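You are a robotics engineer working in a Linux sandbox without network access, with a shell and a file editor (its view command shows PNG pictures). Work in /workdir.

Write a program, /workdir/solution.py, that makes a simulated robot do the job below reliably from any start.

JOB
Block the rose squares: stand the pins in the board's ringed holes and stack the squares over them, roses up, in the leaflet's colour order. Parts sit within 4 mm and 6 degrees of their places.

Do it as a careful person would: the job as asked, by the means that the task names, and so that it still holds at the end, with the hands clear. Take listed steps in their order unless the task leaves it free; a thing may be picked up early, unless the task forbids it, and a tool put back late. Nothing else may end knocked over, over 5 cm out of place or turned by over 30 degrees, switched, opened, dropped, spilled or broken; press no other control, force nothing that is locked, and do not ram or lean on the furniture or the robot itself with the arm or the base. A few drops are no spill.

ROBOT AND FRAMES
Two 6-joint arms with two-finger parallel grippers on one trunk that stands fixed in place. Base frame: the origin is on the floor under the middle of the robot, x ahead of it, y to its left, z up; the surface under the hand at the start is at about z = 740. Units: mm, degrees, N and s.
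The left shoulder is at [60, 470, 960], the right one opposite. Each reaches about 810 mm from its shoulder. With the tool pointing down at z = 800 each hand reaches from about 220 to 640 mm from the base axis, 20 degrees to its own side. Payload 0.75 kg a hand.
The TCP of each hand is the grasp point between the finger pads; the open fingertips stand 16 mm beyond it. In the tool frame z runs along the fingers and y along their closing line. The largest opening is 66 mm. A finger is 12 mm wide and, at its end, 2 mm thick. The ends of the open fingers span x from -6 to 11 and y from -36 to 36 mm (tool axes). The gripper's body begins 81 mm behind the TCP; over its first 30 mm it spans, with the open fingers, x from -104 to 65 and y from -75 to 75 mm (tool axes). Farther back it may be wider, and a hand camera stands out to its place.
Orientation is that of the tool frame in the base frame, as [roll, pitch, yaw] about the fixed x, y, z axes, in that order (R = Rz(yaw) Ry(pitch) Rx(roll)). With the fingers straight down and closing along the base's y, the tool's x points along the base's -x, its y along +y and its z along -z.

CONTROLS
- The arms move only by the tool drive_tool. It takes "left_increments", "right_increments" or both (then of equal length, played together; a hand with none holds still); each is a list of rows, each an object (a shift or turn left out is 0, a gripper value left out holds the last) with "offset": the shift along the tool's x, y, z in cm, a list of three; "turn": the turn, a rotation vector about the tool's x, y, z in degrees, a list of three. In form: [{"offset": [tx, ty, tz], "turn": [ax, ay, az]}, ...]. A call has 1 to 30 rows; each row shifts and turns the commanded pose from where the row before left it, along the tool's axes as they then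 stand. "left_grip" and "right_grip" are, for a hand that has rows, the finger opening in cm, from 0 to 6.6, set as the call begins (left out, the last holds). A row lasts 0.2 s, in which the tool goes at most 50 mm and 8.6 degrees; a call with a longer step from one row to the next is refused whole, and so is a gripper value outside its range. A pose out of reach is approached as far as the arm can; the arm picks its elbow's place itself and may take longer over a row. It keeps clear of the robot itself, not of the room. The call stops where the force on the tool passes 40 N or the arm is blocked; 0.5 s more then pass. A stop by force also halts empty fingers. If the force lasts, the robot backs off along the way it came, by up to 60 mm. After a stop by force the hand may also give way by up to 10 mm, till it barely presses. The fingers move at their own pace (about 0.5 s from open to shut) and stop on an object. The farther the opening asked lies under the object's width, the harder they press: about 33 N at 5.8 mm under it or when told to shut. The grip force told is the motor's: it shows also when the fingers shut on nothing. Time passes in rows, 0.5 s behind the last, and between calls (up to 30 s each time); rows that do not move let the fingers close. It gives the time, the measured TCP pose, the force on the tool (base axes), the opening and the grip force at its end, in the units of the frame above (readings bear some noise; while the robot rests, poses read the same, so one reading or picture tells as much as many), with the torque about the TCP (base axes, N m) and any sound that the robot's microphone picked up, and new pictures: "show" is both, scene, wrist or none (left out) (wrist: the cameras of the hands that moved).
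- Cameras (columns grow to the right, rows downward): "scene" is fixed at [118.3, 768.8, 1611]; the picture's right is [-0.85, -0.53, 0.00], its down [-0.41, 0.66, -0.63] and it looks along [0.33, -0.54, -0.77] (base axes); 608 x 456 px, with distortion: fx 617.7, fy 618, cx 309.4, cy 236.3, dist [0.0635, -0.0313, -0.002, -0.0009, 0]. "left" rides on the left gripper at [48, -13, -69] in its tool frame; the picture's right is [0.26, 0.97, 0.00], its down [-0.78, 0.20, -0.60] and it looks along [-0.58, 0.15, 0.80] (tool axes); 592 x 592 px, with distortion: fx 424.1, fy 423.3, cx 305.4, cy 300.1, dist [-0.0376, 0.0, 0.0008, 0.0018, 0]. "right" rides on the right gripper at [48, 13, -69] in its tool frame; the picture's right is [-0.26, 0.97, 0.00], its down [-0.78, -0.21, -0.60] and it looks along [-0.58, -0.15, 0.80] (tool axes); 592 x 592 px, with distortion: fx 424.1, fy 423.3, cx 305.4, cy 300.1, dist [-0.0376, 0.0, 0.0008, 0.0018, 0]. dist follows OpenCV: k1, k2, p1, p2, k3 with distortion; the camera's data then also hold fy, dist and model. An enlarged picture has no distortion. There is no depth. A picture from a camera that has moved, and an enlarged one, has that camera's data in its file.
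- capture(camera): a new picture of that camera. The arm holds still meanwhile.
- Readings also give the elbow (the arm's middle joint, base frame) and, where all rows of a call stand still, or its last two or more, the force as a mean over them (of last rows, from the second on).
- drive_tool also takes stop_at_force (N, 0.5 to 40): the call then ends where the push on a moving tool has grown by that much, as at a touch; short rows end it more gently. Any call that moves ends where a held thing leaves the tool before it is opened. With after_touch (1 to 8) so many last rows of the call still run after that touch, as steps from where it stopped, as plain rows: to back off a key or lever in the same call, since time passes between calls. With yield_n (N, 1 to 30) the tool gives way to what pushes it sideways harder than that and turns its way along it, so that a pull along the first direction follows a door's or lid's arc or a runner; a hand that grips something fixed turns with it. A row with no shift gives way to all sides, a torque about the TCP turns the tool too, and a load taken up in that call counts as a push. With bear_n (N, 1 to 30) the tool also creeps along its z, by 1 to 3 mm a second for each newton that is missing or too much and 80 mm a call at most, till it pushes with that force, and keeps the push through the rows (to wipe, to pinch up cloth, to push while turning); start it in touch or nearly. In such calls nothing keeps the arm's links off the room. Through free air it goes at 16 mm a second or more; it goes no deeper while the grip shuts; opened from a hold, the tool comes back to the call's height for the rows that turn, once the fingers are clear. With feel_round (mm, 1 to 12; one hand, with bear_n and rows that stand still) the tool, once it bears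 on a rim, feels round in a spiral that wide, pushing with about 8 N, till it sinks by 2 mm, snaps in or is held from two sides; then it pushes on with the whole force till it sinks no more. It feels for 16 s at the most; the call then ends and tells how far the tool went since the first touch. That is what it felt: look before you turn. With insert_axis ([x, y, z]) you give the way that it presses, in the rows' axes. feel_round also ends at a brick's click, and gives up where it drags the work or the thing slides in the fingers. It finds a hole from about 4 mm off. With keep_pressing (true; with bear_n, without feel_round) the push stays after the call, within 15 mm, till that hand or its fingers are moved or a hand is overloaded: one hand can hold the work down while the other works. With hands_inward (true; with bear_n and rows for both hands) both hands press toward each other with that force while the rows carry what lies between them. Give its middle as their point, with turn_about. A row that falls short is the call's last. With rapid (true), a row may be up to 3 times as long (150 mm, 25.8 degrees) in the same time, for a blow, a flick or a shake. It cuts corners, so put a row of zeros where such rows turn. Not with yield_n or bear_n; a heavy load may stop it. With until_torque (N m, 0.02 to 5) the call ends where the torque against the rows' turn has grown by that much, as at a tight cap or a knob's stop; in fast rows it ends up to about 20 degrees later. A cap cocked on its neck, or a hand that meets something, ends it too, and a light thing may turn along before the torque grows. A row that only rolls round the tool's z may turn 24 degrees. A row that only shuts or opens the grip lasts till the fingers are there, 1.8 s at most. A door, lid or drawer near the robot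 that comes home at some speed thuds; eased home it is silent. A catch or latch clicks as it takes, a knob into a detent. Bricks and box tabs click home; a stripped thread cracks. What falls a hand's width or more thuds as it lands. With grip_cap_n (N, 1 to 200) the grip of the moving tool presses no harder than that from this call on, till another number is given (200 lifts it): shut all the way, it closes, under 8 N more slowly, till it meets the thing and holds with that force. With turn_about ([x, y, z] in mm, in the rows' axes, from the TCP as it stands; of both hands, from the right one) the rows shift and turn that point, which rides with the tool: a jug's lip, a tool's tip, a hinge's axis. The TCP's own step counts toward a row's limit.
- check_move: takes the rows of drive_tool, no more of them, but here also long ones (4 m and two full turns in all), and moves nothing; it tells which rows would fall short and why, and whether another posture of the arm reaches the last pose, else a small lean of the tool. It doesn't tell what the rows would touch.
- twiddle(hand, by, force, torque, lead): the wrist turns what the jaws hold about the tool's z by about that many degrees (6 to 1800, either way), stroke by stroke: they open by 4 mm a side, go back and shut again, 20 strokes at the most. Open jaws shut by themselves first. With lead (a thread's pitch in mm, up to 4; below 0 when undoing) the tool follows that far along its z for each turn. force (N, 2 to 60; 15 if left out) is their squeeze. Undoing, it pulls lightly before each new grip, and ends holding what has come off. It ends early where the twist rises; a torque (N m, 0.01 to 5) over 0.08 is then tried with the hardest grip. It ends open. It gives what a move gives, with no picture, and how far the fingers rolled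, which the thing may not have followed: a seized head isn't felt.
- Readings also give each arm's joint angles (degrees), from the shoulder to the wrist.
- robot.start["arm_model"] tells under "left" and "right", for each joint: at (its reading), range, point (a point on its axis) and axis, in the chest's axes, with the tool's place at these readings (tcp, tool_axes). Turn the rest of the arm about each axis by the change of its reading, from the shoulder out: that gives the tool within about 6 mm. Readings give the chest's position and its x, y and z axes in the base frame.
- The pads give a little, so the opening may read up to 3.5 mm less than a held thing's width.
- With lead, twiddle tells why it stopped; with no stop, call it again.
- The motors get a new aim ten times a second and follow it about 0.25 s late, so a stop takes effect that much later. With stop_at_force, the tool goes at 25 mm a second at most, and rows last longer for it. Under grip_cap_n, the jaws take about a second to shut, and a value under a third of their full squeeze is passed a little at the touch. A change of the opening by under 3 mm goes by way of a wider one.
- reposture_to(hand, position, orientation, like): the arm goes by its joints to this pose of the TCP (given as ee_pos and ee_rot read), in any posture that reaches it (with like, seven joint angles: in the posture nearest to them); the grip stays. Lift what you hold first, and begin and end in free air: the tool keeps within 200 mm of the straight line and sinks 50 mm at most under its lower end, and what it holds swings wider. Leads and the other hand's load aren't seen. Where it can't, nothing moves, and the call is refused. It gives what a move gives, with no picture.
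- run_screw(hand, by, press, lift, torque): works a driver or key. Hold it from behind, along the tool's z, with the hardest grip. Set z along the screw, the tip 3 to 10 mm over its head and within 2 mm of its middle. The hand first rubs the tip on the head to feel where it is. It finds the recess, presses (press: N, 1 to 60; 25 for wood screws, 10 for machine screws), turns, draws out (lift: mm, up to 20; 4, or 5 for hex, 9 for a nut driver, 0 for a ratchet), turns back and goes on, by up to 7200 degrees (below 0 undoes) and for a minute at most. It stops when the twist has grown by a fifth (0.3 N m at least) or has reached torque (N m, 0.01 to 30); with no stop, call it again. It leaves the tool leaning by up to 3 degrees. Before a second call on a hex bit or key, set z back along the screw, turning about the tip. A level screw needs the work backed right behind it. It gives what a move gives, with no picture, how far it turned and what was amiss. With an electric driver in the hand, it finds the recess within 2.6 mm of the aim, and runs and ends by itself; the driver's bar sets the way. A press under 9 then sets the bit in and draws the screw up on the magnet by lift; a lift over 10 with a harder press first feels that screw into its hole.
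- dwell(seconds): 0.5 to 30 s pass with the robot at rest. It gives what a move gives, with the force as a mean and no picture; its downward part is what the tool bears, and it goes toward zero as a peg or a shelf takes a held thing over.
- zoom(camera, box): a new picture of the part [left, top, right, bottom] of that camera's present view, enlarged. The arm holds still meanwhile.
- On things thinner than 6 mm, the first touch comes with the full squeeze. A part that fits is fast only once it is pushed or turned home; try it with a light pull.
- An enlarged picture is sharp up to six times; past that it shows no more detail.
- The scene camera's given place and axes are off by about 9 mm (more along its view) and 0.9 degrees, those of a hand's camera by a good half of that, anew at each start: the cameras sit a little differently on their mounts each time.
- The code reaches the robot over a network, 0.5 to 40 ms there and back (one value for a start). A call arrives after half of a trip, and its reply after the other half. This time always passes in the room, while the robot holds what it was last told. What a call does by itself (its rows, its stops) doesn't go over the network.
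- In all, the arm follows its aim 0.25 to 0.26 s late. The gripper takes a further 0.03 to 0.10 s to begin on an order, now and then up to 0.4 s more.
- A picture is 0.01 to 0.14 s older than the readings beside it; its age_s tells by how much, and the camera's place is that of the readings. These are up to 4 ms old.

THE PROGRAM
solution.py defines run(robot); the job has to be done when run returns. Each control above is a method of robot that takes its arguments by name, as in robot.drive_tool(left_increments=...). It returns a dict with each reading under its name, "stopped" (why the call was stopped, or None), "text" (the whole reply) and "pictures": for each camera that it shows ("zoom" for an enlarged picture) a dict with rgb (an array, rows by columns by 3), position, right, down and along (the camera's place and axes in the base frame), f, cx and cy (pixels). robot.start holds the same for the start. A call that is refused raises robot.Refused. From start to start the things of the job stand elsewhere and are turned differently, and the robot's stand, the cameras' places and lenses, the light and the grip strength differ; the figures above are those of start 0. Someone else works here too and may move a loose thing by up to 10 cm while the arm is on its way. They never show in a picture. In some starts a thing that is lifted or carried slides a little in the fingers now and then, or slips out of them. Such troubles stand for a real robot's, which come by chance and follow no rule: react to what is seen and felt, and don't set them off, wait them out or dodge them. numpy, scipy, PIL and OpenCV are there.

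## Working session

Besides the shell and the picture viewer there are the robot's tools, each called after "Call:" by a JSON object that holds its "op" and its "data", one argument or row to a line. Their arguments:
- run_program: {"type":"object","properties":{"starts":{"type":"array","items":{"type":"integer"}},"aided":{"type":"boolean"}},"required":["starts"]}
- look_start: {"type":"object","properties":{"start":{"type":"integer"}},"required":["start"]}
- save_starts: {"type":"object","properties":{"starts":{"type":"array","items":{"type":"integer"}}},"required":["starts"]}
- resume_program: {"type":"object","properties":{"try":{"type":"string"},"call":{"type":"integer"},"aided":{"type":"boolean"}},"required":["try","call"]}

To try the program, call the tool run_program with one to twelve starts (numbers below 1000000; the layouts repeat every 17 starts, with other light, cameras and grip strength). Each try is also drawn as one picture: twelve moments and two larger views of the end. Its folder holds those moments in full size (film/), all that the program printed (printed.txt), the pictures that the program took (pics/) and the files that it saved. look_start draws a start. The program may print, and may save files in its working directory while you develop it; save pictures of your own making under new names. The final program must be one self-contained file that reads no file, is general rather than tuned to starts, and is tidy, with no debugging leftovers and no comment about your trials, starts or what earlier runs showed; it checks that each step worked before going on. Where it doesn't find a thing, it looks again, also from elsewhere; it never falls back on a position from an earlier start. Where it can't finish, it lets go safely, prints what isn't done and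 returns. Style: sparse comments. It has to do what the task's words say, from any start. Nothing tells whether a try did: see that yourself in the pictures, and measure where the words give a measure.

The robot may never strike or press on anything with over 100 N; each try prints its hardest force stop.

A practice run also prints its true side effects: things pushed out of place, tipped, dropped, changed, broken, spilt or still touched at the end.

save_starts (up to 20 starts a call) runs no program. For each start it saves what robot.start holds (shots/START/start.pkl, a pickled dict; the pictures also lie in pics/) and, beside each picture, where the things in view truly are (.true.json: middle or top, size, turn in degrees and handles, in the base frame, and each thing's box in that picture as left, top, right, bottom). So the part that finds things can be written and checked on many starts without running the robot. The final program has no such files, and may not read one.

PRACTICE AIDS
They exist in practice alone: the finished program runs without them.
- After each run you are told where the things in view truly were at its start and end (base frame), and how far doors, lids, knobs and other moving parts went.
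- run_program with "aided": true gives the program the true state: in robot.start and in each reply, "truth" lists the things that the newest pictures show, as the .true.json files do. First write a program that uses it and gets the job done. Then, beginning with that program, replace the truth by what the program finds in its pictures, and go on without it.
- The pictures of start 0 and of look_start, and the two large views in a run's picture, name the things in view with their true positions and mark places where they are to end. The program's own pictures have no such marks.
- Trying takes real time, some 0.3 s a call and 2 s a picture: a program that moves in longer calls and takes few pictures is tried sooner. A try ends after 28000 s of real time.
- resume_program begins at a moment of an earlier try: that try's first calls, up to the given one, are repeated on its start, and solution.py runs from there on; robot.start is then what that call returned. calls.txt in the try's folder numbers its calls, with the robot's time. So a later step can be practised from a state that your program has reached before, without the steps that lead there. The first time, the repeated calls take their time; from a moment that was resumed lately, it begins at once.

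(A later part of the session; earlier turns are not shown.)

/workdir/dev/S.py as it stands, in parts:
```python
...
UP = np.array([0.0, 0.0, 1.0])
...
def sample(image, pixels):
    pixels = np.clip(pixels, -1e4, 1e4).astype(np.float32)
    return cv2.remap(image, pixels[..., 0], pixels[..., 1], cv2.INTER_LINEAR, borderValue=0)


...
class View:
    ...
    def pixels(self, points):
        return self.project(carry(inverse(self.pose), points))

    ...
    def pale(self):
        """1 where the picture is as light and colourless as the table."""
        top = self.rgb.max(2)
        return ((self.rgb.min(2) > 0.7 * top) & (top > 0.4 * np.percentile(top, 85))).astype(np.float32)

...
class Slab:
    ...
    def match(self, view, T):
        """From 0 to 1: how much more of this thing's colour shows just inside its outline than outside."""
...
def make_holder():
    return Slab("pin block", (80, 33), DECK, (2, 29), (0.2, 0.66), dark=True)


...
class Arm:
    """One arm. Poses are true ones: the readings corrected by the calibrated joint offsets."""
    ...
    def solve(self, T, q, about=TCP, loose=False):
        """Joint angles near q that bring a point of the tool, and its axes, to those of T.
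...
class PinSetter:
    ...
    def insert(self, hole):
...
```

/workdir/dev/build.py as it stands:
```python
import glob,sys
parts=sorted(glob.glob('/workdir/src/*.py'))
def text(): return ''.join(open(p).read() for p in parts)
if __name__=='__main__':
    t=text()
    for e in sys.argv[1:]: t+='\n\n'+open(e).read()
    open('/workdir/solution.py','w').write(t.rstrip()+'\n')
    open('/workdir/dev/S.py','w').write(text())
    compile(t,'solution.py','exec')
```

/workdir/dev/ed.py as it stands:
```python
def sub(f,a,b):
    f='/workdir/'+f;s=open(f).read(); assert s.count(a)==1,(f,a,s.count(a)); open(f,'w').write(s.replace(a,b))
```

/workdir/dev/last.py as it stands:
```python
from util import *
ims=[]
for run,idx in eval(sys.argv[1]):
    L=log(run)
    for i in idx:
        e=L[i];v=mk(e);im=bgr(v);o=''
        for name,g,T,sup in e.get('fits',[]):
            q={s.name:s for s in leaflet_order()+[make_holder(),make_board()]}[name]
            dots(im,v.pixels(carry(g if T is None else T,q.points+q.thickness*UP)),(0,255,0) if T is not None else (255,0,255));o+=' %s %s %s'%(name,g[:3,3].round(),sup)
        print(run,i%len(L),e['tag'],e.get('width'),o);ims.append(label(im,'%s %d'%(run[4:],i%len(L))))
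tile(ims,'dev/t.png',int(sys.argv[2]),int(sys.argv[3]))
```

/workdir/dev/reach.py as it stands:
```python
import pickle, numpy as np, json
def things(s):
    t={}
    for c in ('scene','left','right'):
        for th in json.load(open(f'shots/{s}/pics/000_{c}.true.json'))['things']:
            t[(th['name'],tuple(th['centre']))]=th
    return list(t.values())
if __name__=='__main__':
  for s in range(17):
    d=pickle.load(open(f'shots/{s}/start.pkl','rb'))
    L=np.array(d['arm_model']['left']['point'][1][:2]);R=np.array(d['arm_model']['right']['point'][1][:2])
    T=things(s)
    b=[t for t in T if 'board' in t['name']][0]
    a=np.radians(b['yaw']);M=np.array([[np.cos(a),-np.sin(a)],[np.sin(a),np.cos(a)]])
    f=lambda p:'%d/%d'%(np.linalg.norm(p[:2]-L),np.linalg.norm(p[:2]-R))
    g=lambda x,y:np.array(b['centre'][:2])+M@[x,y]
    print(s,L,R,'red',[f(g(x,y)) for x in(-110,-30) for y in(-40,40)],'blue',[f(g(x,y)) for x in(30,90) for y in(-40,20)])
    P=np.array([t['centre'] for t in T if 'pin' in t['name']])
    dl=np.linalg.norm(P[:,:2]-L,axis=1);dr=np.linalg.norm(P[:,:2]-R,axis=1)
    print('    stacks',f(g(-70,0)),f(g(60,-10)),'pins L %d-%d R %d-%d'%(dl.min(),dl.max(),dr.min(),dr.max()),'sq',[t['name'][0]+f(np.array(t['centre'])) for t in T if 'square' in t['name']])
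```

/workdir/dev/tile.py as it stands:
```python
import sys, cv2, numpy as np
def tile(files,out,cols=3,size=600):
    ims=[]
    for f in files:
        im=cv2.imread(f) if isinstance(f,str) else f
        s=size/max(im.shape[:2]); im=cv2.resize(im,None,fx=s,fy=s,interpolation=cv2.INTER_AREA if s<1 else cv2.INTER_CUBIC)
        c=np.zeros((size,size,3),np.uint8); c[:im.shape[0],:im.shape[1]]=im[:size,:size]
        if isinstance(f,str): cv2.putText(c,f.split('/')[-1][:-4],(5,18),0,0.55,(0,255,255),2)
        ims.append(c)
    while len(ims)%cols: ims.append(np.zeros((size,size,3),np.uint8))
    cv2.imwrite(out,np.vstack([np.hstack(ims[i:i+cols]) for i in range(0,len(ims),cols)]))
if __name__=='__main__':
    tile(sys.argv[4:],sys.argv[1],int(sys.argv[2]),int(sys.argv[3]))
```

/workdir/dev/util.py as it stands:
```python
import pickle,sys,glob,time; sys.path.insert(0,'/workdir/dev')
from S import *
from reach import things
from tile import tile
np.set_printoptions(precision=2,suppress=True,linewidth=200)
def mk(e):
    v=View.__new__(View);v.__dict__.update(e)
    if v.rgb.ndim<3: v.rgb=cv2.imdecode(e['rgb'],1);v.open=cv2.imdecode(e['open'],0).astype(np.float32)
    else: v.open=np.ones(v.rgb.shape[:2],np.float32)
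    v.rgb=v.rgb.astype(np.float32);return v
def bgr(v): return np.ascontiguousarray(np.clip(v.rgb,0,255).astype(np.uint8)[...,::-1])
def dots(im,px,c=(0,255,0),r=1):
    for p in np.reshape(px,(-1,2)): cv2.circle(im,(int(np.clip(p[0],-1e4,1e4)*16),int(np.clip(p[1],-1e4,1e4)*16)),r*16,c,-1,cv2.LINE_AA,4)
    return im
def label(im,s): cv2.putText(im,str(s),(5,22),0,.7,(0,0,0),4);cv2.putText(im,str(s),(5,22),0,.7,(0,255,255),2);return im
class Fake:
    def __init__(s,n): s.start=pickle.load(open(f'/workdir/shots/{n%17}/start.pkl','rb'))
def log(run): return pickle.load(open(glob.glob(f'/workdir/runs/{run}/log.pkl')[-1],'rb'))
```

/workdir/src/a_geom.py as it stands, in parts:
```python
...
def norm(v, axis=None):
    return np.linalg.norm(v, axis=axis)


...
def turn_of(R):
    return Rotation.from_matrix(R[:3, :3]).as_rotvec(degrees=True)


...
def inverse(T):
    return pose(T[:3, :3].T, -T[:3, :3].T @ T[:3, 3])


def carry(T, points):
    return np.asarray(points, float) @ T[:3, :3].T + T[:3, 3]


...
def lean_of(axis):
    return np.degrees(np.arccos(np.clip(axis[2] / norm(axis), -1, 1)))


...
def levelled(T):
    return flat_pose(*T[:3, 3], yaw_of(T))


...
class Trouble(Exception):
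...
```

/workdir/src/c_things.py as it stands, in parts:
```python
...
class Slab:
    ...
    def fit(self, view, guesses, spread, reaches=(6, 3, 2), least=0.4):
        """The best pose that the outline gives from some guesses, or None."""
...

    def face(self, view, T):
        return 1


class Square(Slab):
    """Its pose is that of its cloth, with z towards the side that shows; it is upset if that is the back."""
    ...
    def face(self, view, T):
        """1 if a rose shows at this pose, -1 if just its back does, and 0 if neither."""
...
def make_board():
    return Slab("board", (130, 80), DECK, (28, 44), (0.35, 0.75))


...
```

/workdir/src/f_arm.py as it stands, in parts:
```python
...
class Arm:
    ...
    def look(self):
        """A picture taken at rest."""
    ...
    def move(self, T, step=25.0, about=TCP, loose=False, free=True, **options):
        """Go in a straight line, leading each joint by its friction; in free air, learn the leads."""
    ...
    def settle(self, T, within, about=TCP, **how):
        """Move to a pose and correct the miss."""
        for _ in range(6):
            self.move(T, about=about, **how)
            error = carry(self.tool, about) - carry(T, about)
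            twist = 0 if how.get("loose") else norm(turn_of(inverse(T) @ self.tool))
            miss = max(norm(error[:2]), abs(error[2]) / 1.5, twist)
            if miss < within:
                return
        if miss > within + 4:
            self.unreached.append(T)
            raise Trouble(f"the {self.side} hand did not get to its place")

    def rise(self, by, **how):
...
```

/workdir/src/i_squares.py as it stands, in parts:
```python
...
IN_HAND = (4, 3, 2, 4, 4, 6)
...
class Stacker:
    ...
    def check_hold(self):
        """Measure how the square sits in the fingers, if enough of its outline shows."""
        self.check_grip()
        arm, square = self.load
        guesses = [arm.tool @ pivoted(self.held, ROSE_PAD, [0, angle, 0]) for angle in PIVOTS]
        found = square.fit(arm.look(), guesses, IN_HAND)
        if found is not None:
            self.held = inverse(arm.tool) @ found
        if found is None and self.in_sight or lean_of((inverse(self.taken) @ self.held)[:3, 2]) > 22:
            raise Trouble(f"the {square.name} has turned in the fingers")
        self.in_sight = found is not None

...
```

View /workdir/runs/028_start13/film.png

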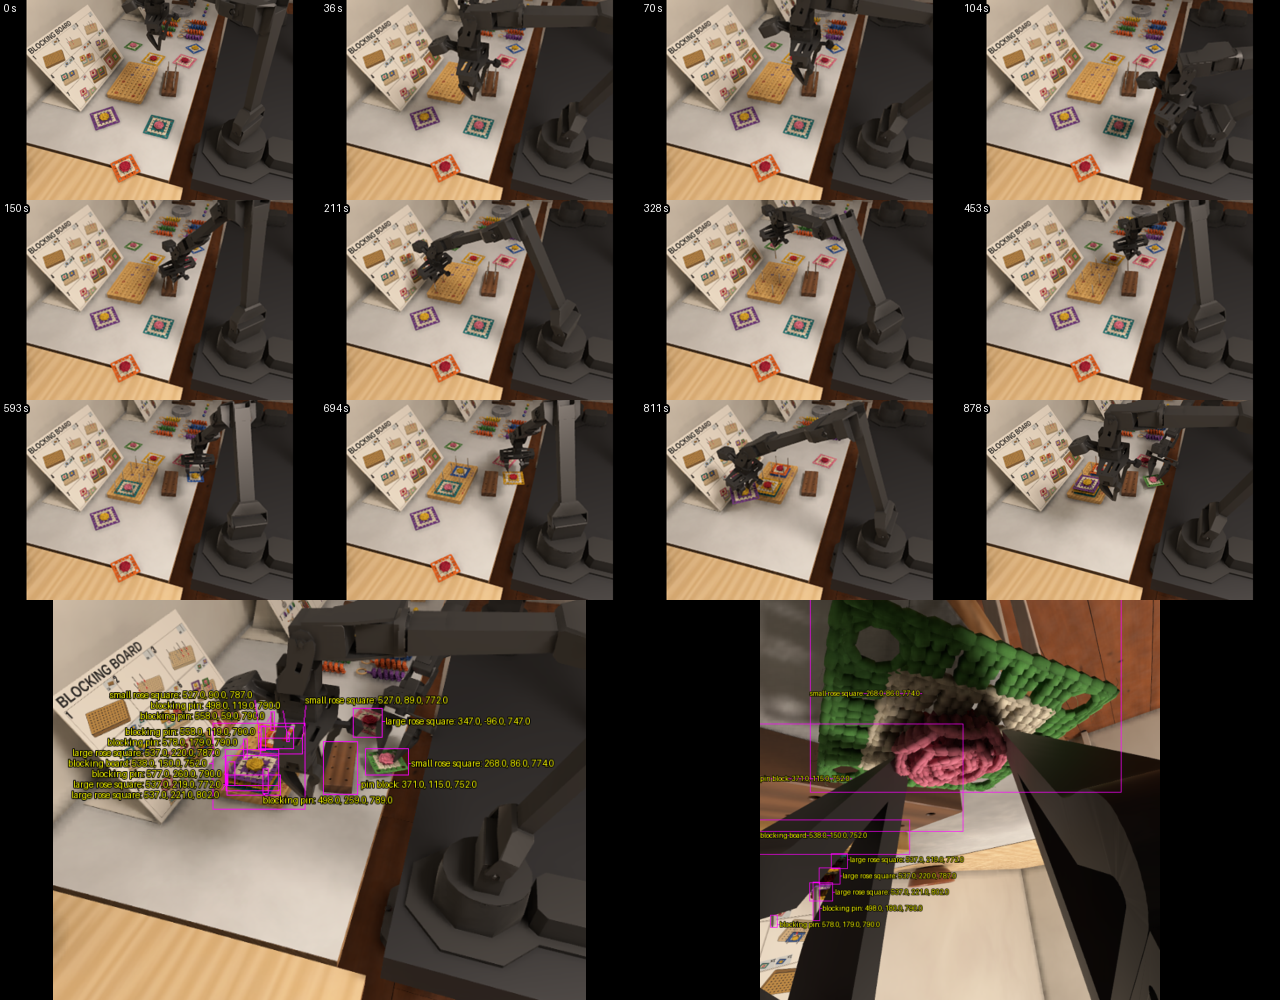

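```bash
cd /workdir && python3 dev/last.py "[('027_start12',[130,131,132,133,140,141]),('027_start15',[128,129,130,131,145,146])]" 4 400 && python3 - <<'EOF'
import pickle,numpy as np,sys,glob
sys.path.insert(0,'dev')
from util import *
np.set_printoptions(precision=1,suppress=True,linewidth=200)
M=pickle.load(open('runs/027_start15/moves.pkl','rb'))
for m in M:
    if m['log'] in (130,131): print(m['log'],m['side'],m['T'][:3,3],m['e'],m['q'],np.array(m['F']),m['w'],m['k'])
M=pickle.load(open('runs/027_start12/moves.pkl','rb'))
for m in M:
    if m['log'] in (132,133,134): print(m['log'],m['side'],m['T'][:3,3],m['e'],m['q'],np.array(m['F']),m['w'],m['k'])
E=[]
for f in glob.glob('runs/027*/moves.pkl'):
    for m in pickle.load(open(f,'rb')):
        if m['k'].get('free',True): E.append((norm(m['e']),f[9:16],m['log']))
E.sort(reverse=True);print(len(E),[(round(float(a),1),b,c) for a,b,c in E[:40]])
EOF
```

```text
027_start12 130 purple 36.4  purple square [539. 401. 740.] [0.0, 0.0, 0.0, 0.0, 0.0, 0.0, 0.0, 0.0, 0.0]
027_start12 131 purple 36.2  purple square [517. 223. 858.] [0.0, 0.0, 0.0, 0.0, 0.0, 0.0, 0.0, 0.0, 0.0]
027_start12 132 purple 36.2  purple square [517. 225. 830.] [0.0, 0.45, 0.0, 0.0, 0.0, 0.0, 0.0, 0.0, 0.0]
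027_start12 133 purple 36.2  purple square [517. 225. 818.] [0.0, 0.0, 0.0, 0.0, 0.0, 0.0, 0.0, 0.0, 0.0]
027_start12 140 purple 36.4  purple square [518. 223. 857.] [0.0, 0.0, 0.0, 0.0, 0.0, 0.0, 0.0, 0.0, 0.0]
027_start12 141 purple 36.2  purple square [517. 225. 831.] [0.0, 0.48, 0.0, 0.94]
027_start15 128 yellow 36.4  yellow square [432. -32. 740.] [0.82]
027_start15 129 yellow 36.4  yellow square [653. 185. 859.] [0.78]
027_start15 130 yellow 36.4  yellow square [655. 183. 840.] [0.78]
027_start15 131 yellow 66.1  board [643. 116. 740.] [0.96]
027_start15 145 orange 36.4  orange square [488. 489. 737.] [0.74, 0.65, 0.73, 0.54, 0.42, 0.37, 0.0, 0.29, 0.0]
027_start15 146 orange 36.4  orange square [625.  58. 865.] [0.71, 0.65, 0.57, 0.56, 0.54, 0.44, 0.38, 0.39, 0.0]
130 left [651.3 184.8 866.1] [-2.1  1.3 -0. ] [ 23.6  55.3  40.8   7.9  62.  -11.3] [-15.9   7.1  -3.3] (36.4, 36.4) {}
130 left [651.3 184.8 866.1] [-1.2  1.3 -2.9] [ 23.6  56.1  39.7   7.7  62.6 -11.2] [ 3.7 -2.  -1.6] (36.4, 36.4) {}
130 left [651.3 184.8 866.1] [-0.4  1.  -0.6] [ 23.6  55.5  40.6   7.6  61.6 -11.2] [20.4 -8.5  1.9] (36.4, 36.4) {}
130 left [651.3 184.8 866.1] [-0.6  1.   1.3] [ 23.7  55.5  40.2   7.6  62.2 -11.2] [-12.6   4.9  -2.7] (36.4, 36.4) {}
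130 left [651.3 184.8 866.1] [-0.8  0.2  3.8] [ 23.6  55.5  39.6   7.8  62.7 -11.4] [-22.7   9.9  -2.9] (36.4, 36.4) {}
130 left [651.3 184.8 866.1] [-1.   0.9 -2.2] [ 23.6  55.8  40.2   7.7  62.1 -11.3] [ 23.3 -11.    2.1] (36.4, 36.4) {}
130 left [651.3 184.8 854.6] [ 3.  -1.5 10. ] [ 23.7  56.4  39.2   7.9  61.6 -11.4] [-6.3  2.3  1.3] (36.4, 36.4) {'free': False}
131 left [652.  184.8 866. ] [ 1.5 -0.1  8.1] [ 23.6  56.1  37.8   7.7  63.7 -11.3] [-24.7  10.8  -2.3] (36.4, 36.4) {}
131 left [652.  184.8 866. ] [ 0.4  0.4 -3.7] [ 23.6  57.1  37.9   7.6  63.4 -11.2] [14.8 -7.  -1.3] (36.4, 36.4) {}
131 left [652.  184.8 866. ] [-0.8  0.8  0.2] [ 23.6  55.9  39.6   7.8  62.5 -11.4] [-19.3   8.   -4. ] (36.4, 36.4) {}
131 left [652.  184.8 866. ] [1.6 0.6 6.3] [ 23.6  56.3  37.7   7.5  63.8 -11.1] [-24.5  10.3  -2.6] (36.4, 36.4) {}
131 left [652.  184.8 866. ] [ 1.   0.2 -1.1] [ 23.6  57.   37.6   7.7  63.5 -11.1] [ 5.4 -2.3 -0.3] (36.4, 36.4) {}
131 left [652.  184.8 866. ] [ -1.9   1.5 -12.3] [ 23.6  56.9  39.9   7.8  61.9 -11.5] [ 30.5 -14.1  -1.1] (36.4, 36.4) {}
131 left [650.3 186.1 876.7] [1.8 0.4 4.3] [ 23.5  56.   36.4   7.5  65.8 -10.7] [-11.2   5.7  -2.3] (36.4, 36.4) {'free': False}
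131 left [462.  279.1 891.2] [-1.   1.  -1.8] [ 28.2  43.5  60.8  -6.7 105.1 167.5] [-11.5   7.2  -2.9] (36.4, 36.4) {}
131 left [462.  279.1 774.5] [ 1.3 -0.2  0.3] [ 28.3  54.2  63.6  -6.6  91.8 168.8] [-4.1  2.2 -0.7] (36.4, 36.4) {}
131 left [462.  279.1 762.5] [-0.1 -0.2  0.8] [ 28.3  55.4  63.6  -6.5  90.7 168.8] [ 4.2 -1.   0.7] (36.4, 36.4) {'free': False}
131 left [462.6 278.8 793. ] [-0.2  0.9 -1.5] [ 28.3  52.3  63.9  -6.7  93.5 168.7] [-9.7  4.6 -1.2] (56.3, 56.3) {'loose': True}
131 left [462.4 279.7 896.7] [ 0.1  0.6 -0.7] [ 28.2  43.7  59.3  -7.  106.6 167. ] [17.5 -9.   0.8] (56.3, 56.3) {'loose': True}
132 left [520.4 224.8 866.3] [-0.7  0.3 -0.7] [29.8 35.4 75.3 -5.  64.4 34.1] [ 3.5 -1.7  0.2] (36.2, 36.4) {}
132 left [520.4 224.8 854.8] [-0.6 -0.2 -2.3] [29.7 36.6 75.8 -4.7 62.8 34.1] [-8.8  5.3 -3.5] (36.4, 36.2) {'free': False}
133 left [519.4 224.8 854.1] [ 0.1 -0.6 -1.1] [28.7 38.2 72.6 -1.5 66.9 30.6] [ 2.1 -1.1 -0.4] (36.2, 36.2) {}
133 left [519.4 224.8 842.6] [ 0.9  0.2 -1.7] [28.5 39.3 73.1 -1.4 65.5 30.3] [ 2.4 -1.3 -1.3] (36.2, 36.2) {'free': False}
134 left [520.2 225.  876.7] [-0.  -0.1 -0.5] [28.6 36.7 70.6 -1.4 70.5 30. ] [-6.5  3.3 -1.9] (36.2, 36.2) {'free': False}
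134 left [509.8 390.3 890. ] [2.1 0.6 0.3] [ 10.   17.  102.3  -0.4  45.5   0. ] [ 4.4 -0.8 -1.3] (36.2, 36.2) {}
134 left [509.8 390.3 773.3] [-0.9 -0.2 -0.4] [ 10.2  30.4 107.6  -0.5  26.9   0.3] [-3.   1.4 -0.3] (36.2, 36.2) {}
134 left [509.8 390.3 761.3] [ 2.6 -0.3  2.1] [ 10.2  32.  107.2  -0.7  25.2   0.7] [ 2.7 -0.2  1.5] (36.2, 36.2) {'free': False}
134 left [511.8 389.5 793.5] [1.5 0.7 0.3] [ 10.   27.9 106.9  -0.2  29.5  -0.2] [ 2.8 -0.2 -2.7] (56.2, 56.2) {'loose': True}
134 left [513.3 390.2 896.7] [1.  0.2 1.1] [  9.9  16.3 101.9   0.   45.7  -0.6] [ 8.  -1.6  1.7] (56.2, 56.2) {'loose': True}
2217 [(62.0, 'start13', 160), (31.5, 'start13', 160), (22.4, 'start13', 160), (13.1, 'start13', 160), (12.5, 'start15', 131), (12.1, 'start13', 160), (12.0, 'start13', 160), (11.7, 'start13', 160), (11.3, 'start13', 160), (11.2, 'start13', 160), (11.1, 'start13', 160), (10.9, 'start13', 160), (10.9, 'start13', 160), (8.9, 'start15', 146), (8.6, 'start15', 50), (8.2, 'start15', 131), (7.4, 'start2/', 123), (7.2, 'start11', 84), (7.1, 'start15', 57), (7.0, 'start15', 61), (6.7, 'start13', 160), (6.6, 'start15', 131), (6.3, 'start15', 60), (6.3, 'start15', 62), (6.1, 'start2/', 84), (6.0, 'start15', 53), (6.0, 'start16', 94), (6.0, 'start6/', 71), (5.9, 'start16', 63), (5.8, 'start16', 124), (5.6, 'start15', 101), (5.6, 'start8/', 45), (5.5, 'start6/', 116), (5.2, 'start15', 173), (5.2, 'start16', 103), (5.1, 'start6/', 115), (5.1, 'start15', 171), (5.1, 'start16', 103), (5.0, 'start15', 22), (5.0, 'start15', 69)]
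```

View /workdir/dev/t.png

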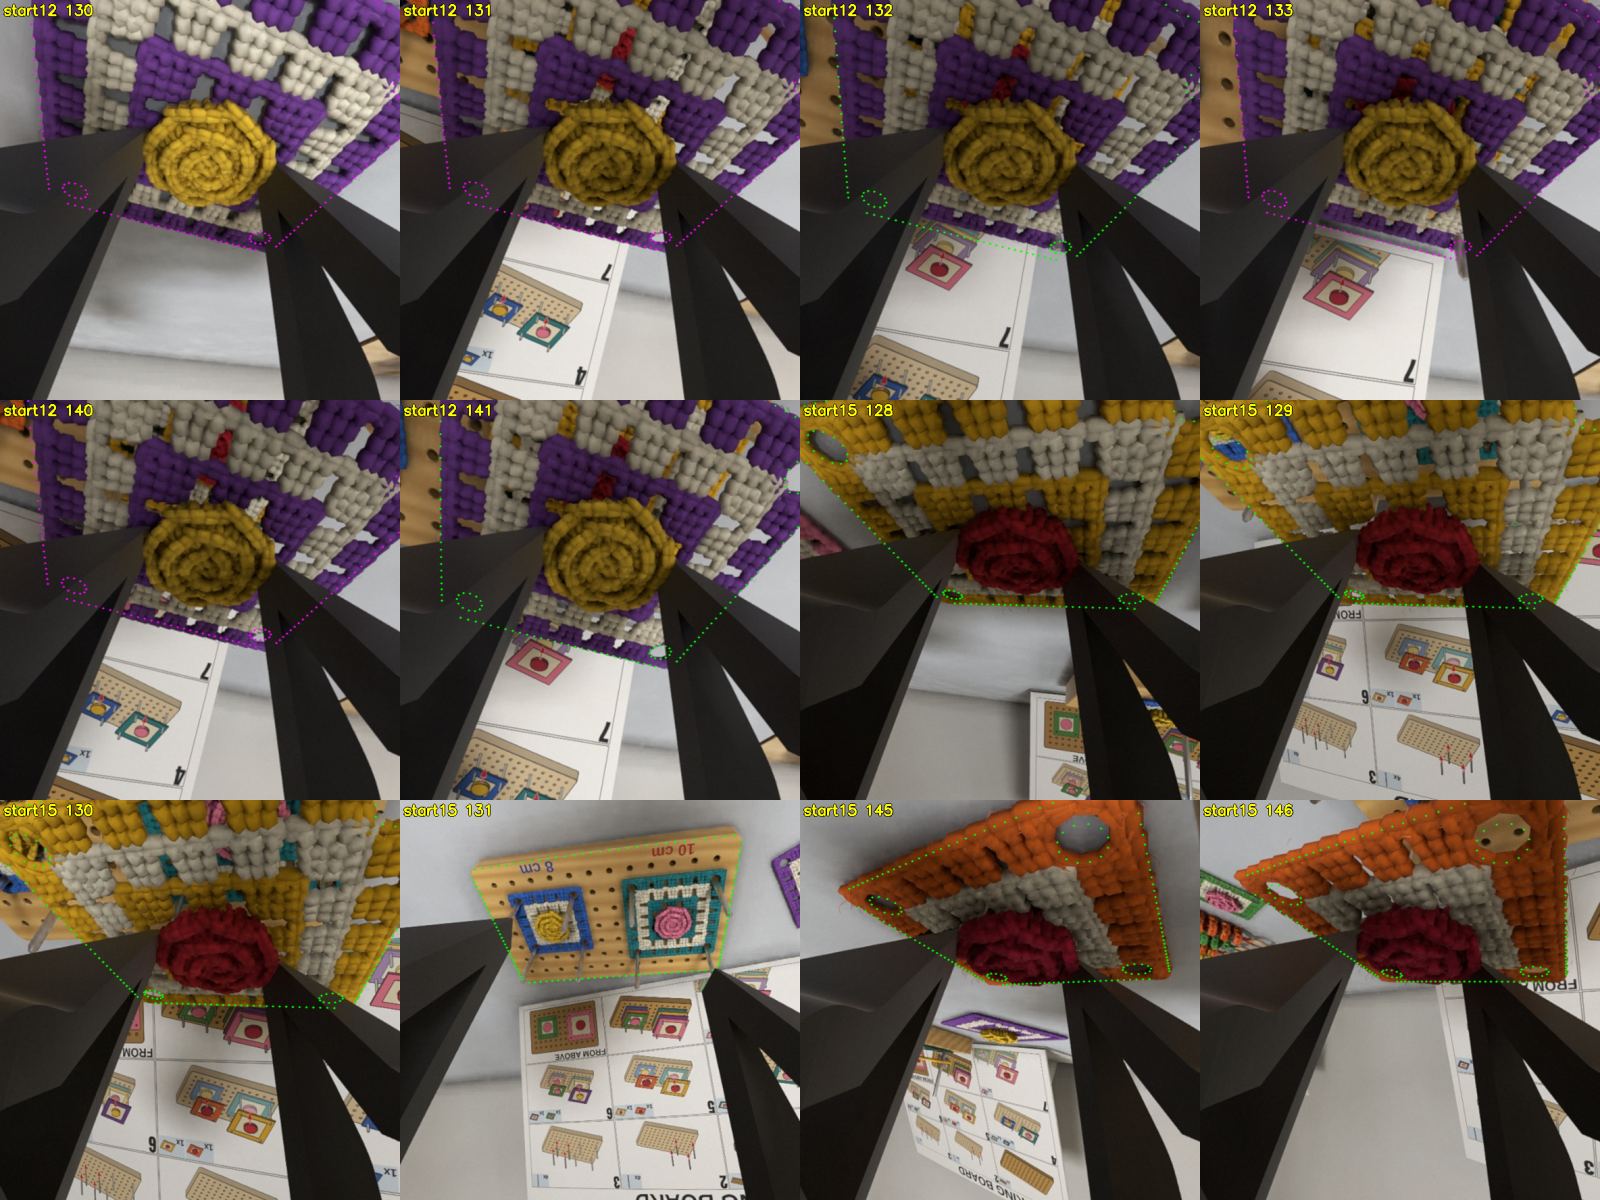

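```bash
cd /workdir && python3 - <<'EOF'
import pickle,numpy as np,sys,glob
sys.path.insert(0,'dev')
from util import *
np.set_printoptions(precision=2,suppress=True,linewidth=200)
M=pickle.load(open('runs/027_start15/moves.pkl','rb'));L=log('027_start15')
A=Arm(Fake(15),'left')
e=L[130];print('offs',A.solve(e['tool'],e['q_read'])-e['q_read'])
for m in M:
    if m['log'] in (129,130,131,50,146) and m['T'][0,3]>600:
        want=A.solve(m['T'],m['q'],m['about'])
        print(m['log'],'z%.0f'%m['T'][2,3],m['e'].round(1),'from',m['q0'][1:3],'want',want[1:3],'got',m['q'][1:3],'lead',(m['cmd']-m['q'])[[1,2,4]],'trim',m['trim'][:,1:3].ravel())
EOF
```

```text
offs [-0.    0.39 -0.28 -3.34  2.38  0.73]
50 z905 [1.7 0.1 8.4] from [ 22.75 105.13] want [55.62 44.35] got [59.16 36.26] lead [-1.31 -0.3  -0.14] trim [-0.04 -0.    0.16 -0.  ]
50 z871 [-2.  -1.  -3.4] from [59.16 36.26] want [57.99 46.27] got [58.91 45.09] lead [-1.83 -1.05  0.41] trim [-0.04 -0.05  0.15 -0.05]
129 z879 [0.5 0.  3.5] from [43.42 64.65] want [47.88 54.61] got [47.52 54.7 ] lead [-1.46 -0.42 -0.01] trim [-0.14  0.14  0.11 -0.04]
130 z866 [-2.1  1.3 -0. ] from [47.53 54.75] want [56.07 39.3 ] got [55.29 40.81] lead [-1.03 -1.82  0.5 ] trim [-0.09  0.09  0.16  0.01]
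130 z866 [-1.2  1.3 -2.9] from [55.29 40.81] want [56.07 39.3 ] got [56.12 39.67] lead [-1.81 -0.72 -0.05] trim [-0.1   0.06  0.16  0.05]
130 z866 [-0.4  1.  -0.6] from [56.12 39.67] want [56.07 39.3 ] got [55.49 40.59] lead [-1.19 -1.69  0.88] trim [-0.05  0.01  0.11  0.1 ]
130 z866 [-0.6  1.   1.3] from [55.49 40.59] want [56.07 39.3 ] got [55.5  40.19] lead [-1.15 -1.33  0.37] trim [-0.05 -0.04  0.11  0.15]
130 z866 [-0.8  0.2  3.8] from [55.5  40.19] want [56.07 39.3 ] got [55.53 39.64] lead [-1.18 -0.84 -0.15] trim [-0.05 -0.08  0.11  0.18]
130 z866 [-1.   0.9 -2.2] from [55.53 39.64] want [56.07 39.3 ] got [55.83 40.17] lead [-1.48 -1.4   0.49] trim [-0.02 -0.13  0.13  0.23]
130 z855 [ 3.  -1.5 10. ] from [55.83 40.17] want [56.56 40.56] got [56.38 39.2 ] lead [-1.51  0.78 -0.74] trim [-0.02 -0.13  0.13  0.23]
131 z866 [ 1.5 -0.1  8.1] from [56.47 39.07] want [56.47 38.53] got [56.1  37.82] lead [-1.33  0.13 -0.58] trim [-0.02 -0.08  0.13  0.18]
131 z866 [ 0.4  0.4 -3.7] from [56.1  37.82] want [56.47 38.53] got [57.12 37.88] lead [-2.35  0.12 -0.32] trim [-0.07 -0.08  0.08  0.18]
131 z866 [-0.8  0.8  0.2] from [57.12 37.88] want [56.47 38.53] got [55.91 39.59] lead [-1.2  -1.59  0.52] trim [-0.02 -0.13  0.03  0.13]
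131 z866 [1.6 0.6 6.3] from [55.91 39.59] want [56.47 38.53] got [56.32 37.66] lead [-1.56  0.29 -0.7 ] trim [-0.01 -0.08  0.05  0.08]
131 z866 [ 1.   0.2 -1.1] from [56.32 37.66] want [56.47 38.53] got [57.03 37.62] lead [-2.25  0.38 -0.51] trim [-0.06 -0.08 -0.    0.08]
131 z866 [ -1.9   1.5 -12.3] from [57.03 37.62] want [56.47 38.53] got [56.9  39.88] lead [-2.17 -1.88  1.05] trim [-0.1  -0.13  0.04  0.03]
131 z877 [1.8 0.4 4.3] from [56.9  39.88] want [56.08 37.07] got [56.03 36.44] lead [-1.73  0.05 -0.3 ] trim [-0.1  -0.13  0.04  0.03]
146 z880 [-0.3  1.2  8.8] from [ 20.91 109.31] want [53.36 47.91] got [52.04 49.08] lead [-0.62 -1.43  0.27] trim [-0.13 -0.01  0.15  0.07]
```

```bash
cd /workdir && python3 - <<'EOF'
import pickle,numpy as np,sys,glob,collections
sys.path.insert(0,'dev')
from util import *
D=collections.defaultdict(list);H=[]
for f in sorted(glob.glob('runs/02[07]*/log.pkl')):
    L=pickle.load(open(f,'rb'))
    for i,e in enumerate(L):
        if 30<e['width']<40 and e.get('fits'):
            name,g,T,sup=e['fits'][0];tilt=lean_of(-(inverse(g)@e['tool'])[:3,2])
            D[('L' if name.split()[0] in 'teal yellow purple pink' else 'S',e['side'][0],5*round(tilt/5))].append(max(sup))
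        for name,g,T,sup in e.get('fits',[]):
            if name=='pin block' and T is not None and i<45:
                v=mk(e);h=make_holder();T=levelled(T)
                rim,n=h.points[:120],h.normals[:120]
                far=np.einsum("ij,ij->i",carry(inverse(T),v.eye)-rim,n)<0
                px=v.pixels(carry(T,rim+12*n+np.outer(far,25*UP)))[None]
                seen=sample(v.open,px)[0]>.99
                H.append((f[5:16],i,T[:2,3].round(),round(seen.mean(),2),round(float(sample(v.pale(),px)[0][seen].mean()),2),round(float(h.match(v,T)),2),max(sup)))
for k in sorted(D): print(k,len(D[k]),np.percentile(D[k],[0,10,50]))
for h in H:
    if h[3]<.6 or h[4]<.8 or h[5]<.6: print(h)
print(len(H))
EOF
```

```text
('L', 'l', 5) 2 [0.9  0.9  0.92]
('L', 'l', 10) 49 [0.   0.81 0.85]
('L', 'l', 15) 34 [0.   0.14 0.86]
('L', 'l', 20) 53 [0.48 0.8  0.85]
('L', 'l', 25) 46 [0.55 0.73 0.84]
('L', 'l', 30) 34 [0.52 0.74 0.81]
('L', 'l', 35) 2 [0.99 0.99 0.99]
('L', 'l', 45) 2 [0.8  0.8  0.81]
('L', 'r', 20) 18 [0.78 0.8  0.85]
('L', 'r', 25) 8 [0.76 0.77 0.8 ]
('L', 'r', 30) 2 [0.87 0.87 0.87]
('L', 'r', 35) 2 [0.76 0.76 0.77]
('S', 'l', 10) 40 [0.84 0.89 0.95]
('S', 'l', 15) 28 [0.84 0.86 0.89]
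('S', 'l', 20) 20 [0.85 0.85 0.89]
('S', 'l', 25) 16 [0.85 0.85 0.88]
('S', 'l', 30) 20 [0.76 0.77 0.83]
('S', 'l', 35) 8 [0.77 0.78 0.79]
('S', 'l', 40) 17 [0.68 0.7  0.74]
('S', 'r', 10) 14 [0.9  0.9  0.92]
('S', 'r', 15) 21 [0.88 0.9  0.93]
('S', 'r', 20) 12 [0.9  0.91 0.93]
('S', 'r', 25) 2 [0.94 0.94 0.96]
('S', 'r', 35) 2 [0.82 0.82 0.84]
('027_start13', 18, array([216., 497.]), np.float64(0.44), 0.89, 0.86, 0.82)
('027_start13', 20, array([207., 492.]), np.float64(0.98), 0.35, 0.21, 0.78)
('027_start13', 25, array([216., 497.]), np.float64(0.44), 0.91, 0.87, 0.84)
('027_start13', 27, array([207., 492.]), np.float64(0.98), 0.35, 0.23, 0.83)
71
```

```bash
cd /workdir && python3 - <<'EOF'
import sys; sys.path.insert(0,'dev')
from ed import sub
sub('src/c_things.py','''    def face(self, view, T):
        return 1
''','''    def face(self, view, T):
        """1 if most of the outline is in view and stands out from what lies around it, else 0."""
        seen = sample(view.open, view.pixels(carry(T, self.points))[None]).mean()
        return int(seen > 0.55 and self.match(view, T) > 0.4)
''')
sub('src/f_arm.py','''        for _ in range(6):
            self.move(T, about=about, **how)
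            error = carry(self.tool, about) - carry(T, about)
            twist = 0 if how.get("loose") else norm(turn_of(inverse(T) @ self.tool))
            miss = max(norm(error[:2]), abs(error[2]) / 1.5, twist)
            if miss < within:
                return
        if miss > within + 4:
            self.unreached.append(T)
            raise Trouble(f"the {self.side} hand did not get to its place")
''','''        miss = 0
        for slack in (0, 0, 0, 0, 0.3, 0.6, 1, 2, 3, 4):
            self.move(T, about=about, **how)
            error = carry(self.tool, about) - carry(T, about)
            twist = 0 if how.get("loose") else norm(turn_of(inverse(T) @ self.tool))
            last, miss = miss, max(norm(error[:2]), abs(error[2]) / 1.5, twist)
            if miss < within + slack:
                return
            if min(last, miss) > 7:
                break
        self.unreached.append(T)
        raise Trouble(f"the {self.side} hand did not get to its place")
''')
sub('src/i_squares.py','found = square.fit(arm.look(), guesses, IN_HAND)','found = square.fit(arm.look(), guesses, IN_HAND, least=0.45 if self.in_sight else 0.65)')
EOF
python3 dev/build.py && python3 - <<'EOF'
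import pickle,numpy as np,sys,glob,collections
sys.path.insert(0,'dev')
from util import *
H=collections.defaultdict(list)
for f in sorted(glob.glob('runs/02[07]*/log.pkl')):
    L=pickle.load(open(f,'rb'))
    for i,e in enumerate(L):
        for name,g,T,sup in e.get('fits',[]):
            if name in('pin block','board') and T is not None:
                v=mk(e);h=make_holder() if name[0]=='p' else make_board();T=levelled(T)
                H[name].append((round(float(sample(v.open, v.pixels(carry(T, h.points))[None]).mean()),2),round(float(h.match(v,T)),2),f[5:16],i))
for k in H:
    print(k,len(H[k]),sorted(H[k])[:8],sorted(H[k],key=lambda x:x[1])[:8])
EOF
```

```text
board 78 [(0.63, 0.98, '020_start9/', 2), (0.65, 0.88, '020_start6/', 0), (0.65, 0.88, '027_start6/', 0), (0.72, 0.95, '020_start10', 1), (0.79, 0.92, '027_start16', 0), (0.83, 0.66, '027_start15', 9), (0.86, 0.8, '027_start11', 7), (0.86, 0.83, '020_start11', 7)] [(0.97, 0.21, '027_start15', 7), (0.93, 0.31, '027_start8/', 7), (0.93, 0.35, '020_start9/', 8), (0.98, 0.43, '027_start11', 0), (0.95, 0.44, '027_start11', 7), (1.0, 0.44, '027_start15', 8), (1.0, 0.47, '027_start15', 8), (0.98, 0.56, '027_start6/', 7)]
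pin block 167 [(0.36, 0.86, '027_start13', 18), (0.36, 0.87, '027_start13', 25), (0.63, 1.0, '027_start16', 99), (0.72, 0.99, '027_start16', 17), (0.73, 1.0, '027_start14', 105), (0.74, 0.93, '027_start8/', 14), (0.77, 1.0, '027_start11', 136), (0.78, 1.0, '027_start15', 160)] [(1.0, 0.21, '027_start13', 20), (1.0, 0.23, '027_start13', 27), (0.36, 0.86, '027_start13', 18), (0.36, 0.87, '027_start13', 25), (0.96, 0.93, '020_start8/', 26), (0.87, 0.93, '027_start16', 25), (0.88, 0.93, '027_start16', 32), (0.87, 0.93, '027_start16', 53)]
```

```bash
cd /workdir && python3 - <<'EOF'
import sys; sys.path.insert(0,'dev')
from ed import sub
sub('src/c_things.py','''        """1 if most of the outline is in view and stands out from what lies around it, else 0."""
        seen = sample(view.open, view.pixels(carry(T, self.points))[None]).mean()
        return int(seen > 0.55 and self.match(view, T) > 0.4)
''','''        """1 if the thing shows at this pose, else 0. Dark wood has to stand out all round, to be told from the floor."""
        seen = sample(view.open, view.pixels(carry(T, self.points))[None]).mean()
        return int(not self.dark or seen > 0.55 and self.match(view, T) > 0.6)
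''')
EOF
cat dev/p7.py; cat dev/reach.py | head -30
```

```text
from p4 import *
b=sim(12);S=Stacker(b)
for q in b.squares:
    T=shifted(q.pose,12*UP);t0=time.time()
    print(q.name,[[(round(c),r) for c,r,h in S.pinches(a,q,T)] for a in S.arms_near(q)],round(time.time()-t0,2))
c,r,h=first(S.pinches(b.left,b.squares[0],shifted(b.squares[0].pose,12*UP)))
print(b.squares[0].pose[:3,3],r)
for H in h: print(H[:3],b.left.posture(H),carry(H,[[2.5,-16,16],[2.5,16,16]]))
import pickle, numpy as np, json
def things(s):
    t={}
    for c in ('scene','left','right'):
        for th in json.load(open(f'shots/{s}/pics/000_{c}.true.json'))['things']:
            t[(th['name'],tuple(th['centre']))]=th
    return list(t.values())
if __name__=='__main__':
  for s in range(17):
    d=pickle.load(open(f'shots/{s}/start.pkl','rb'))
    L=np.array(d['arm_model']['left']['point'][1][:2]);R=np.array(d['arm_model']['right']['point'][1][:2])
    T=things(s)
    b=[t for t in T if 'board' in t['name']][0]
    a=np.radians(b['yaw']);M=np.array([[np.cos(a),-np.sin(a)],[np.sin(a),np.cos(a)]])
    f=lambda p:'%d/%d'%(np.linalg.norm(p[:2]-L),np.linalg.norm(p[:2]-R))
    g=lambda x,y:np.array(b['centre'][:2])+M@[x,y]
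    print(s,L,R,'red',[f(g(x,y)) for x in(-110,-30) for y in(-40,40)],'blue',[f(g(x,y)) for x in(30,90) for y in(-40,20)])
    P=np.array([t['centre'] for t in T if 'pin' in t['name']])
    dl=np.linalg.norm(P[:,:2]-L,axis=1);dr=np.linalg.norm(P[:,:2]-R,axis=1)
    print('    stacks',f(g(-70,0)),f(g(60,-10)),'pins L %d-%d R %d-%d'%(dl.min(),dl.max(),dr.min(),dr.max()),'sq',[t['name'][0]+f(np.array(t['centre'])) for t in T if 'square' in t['name']])
```

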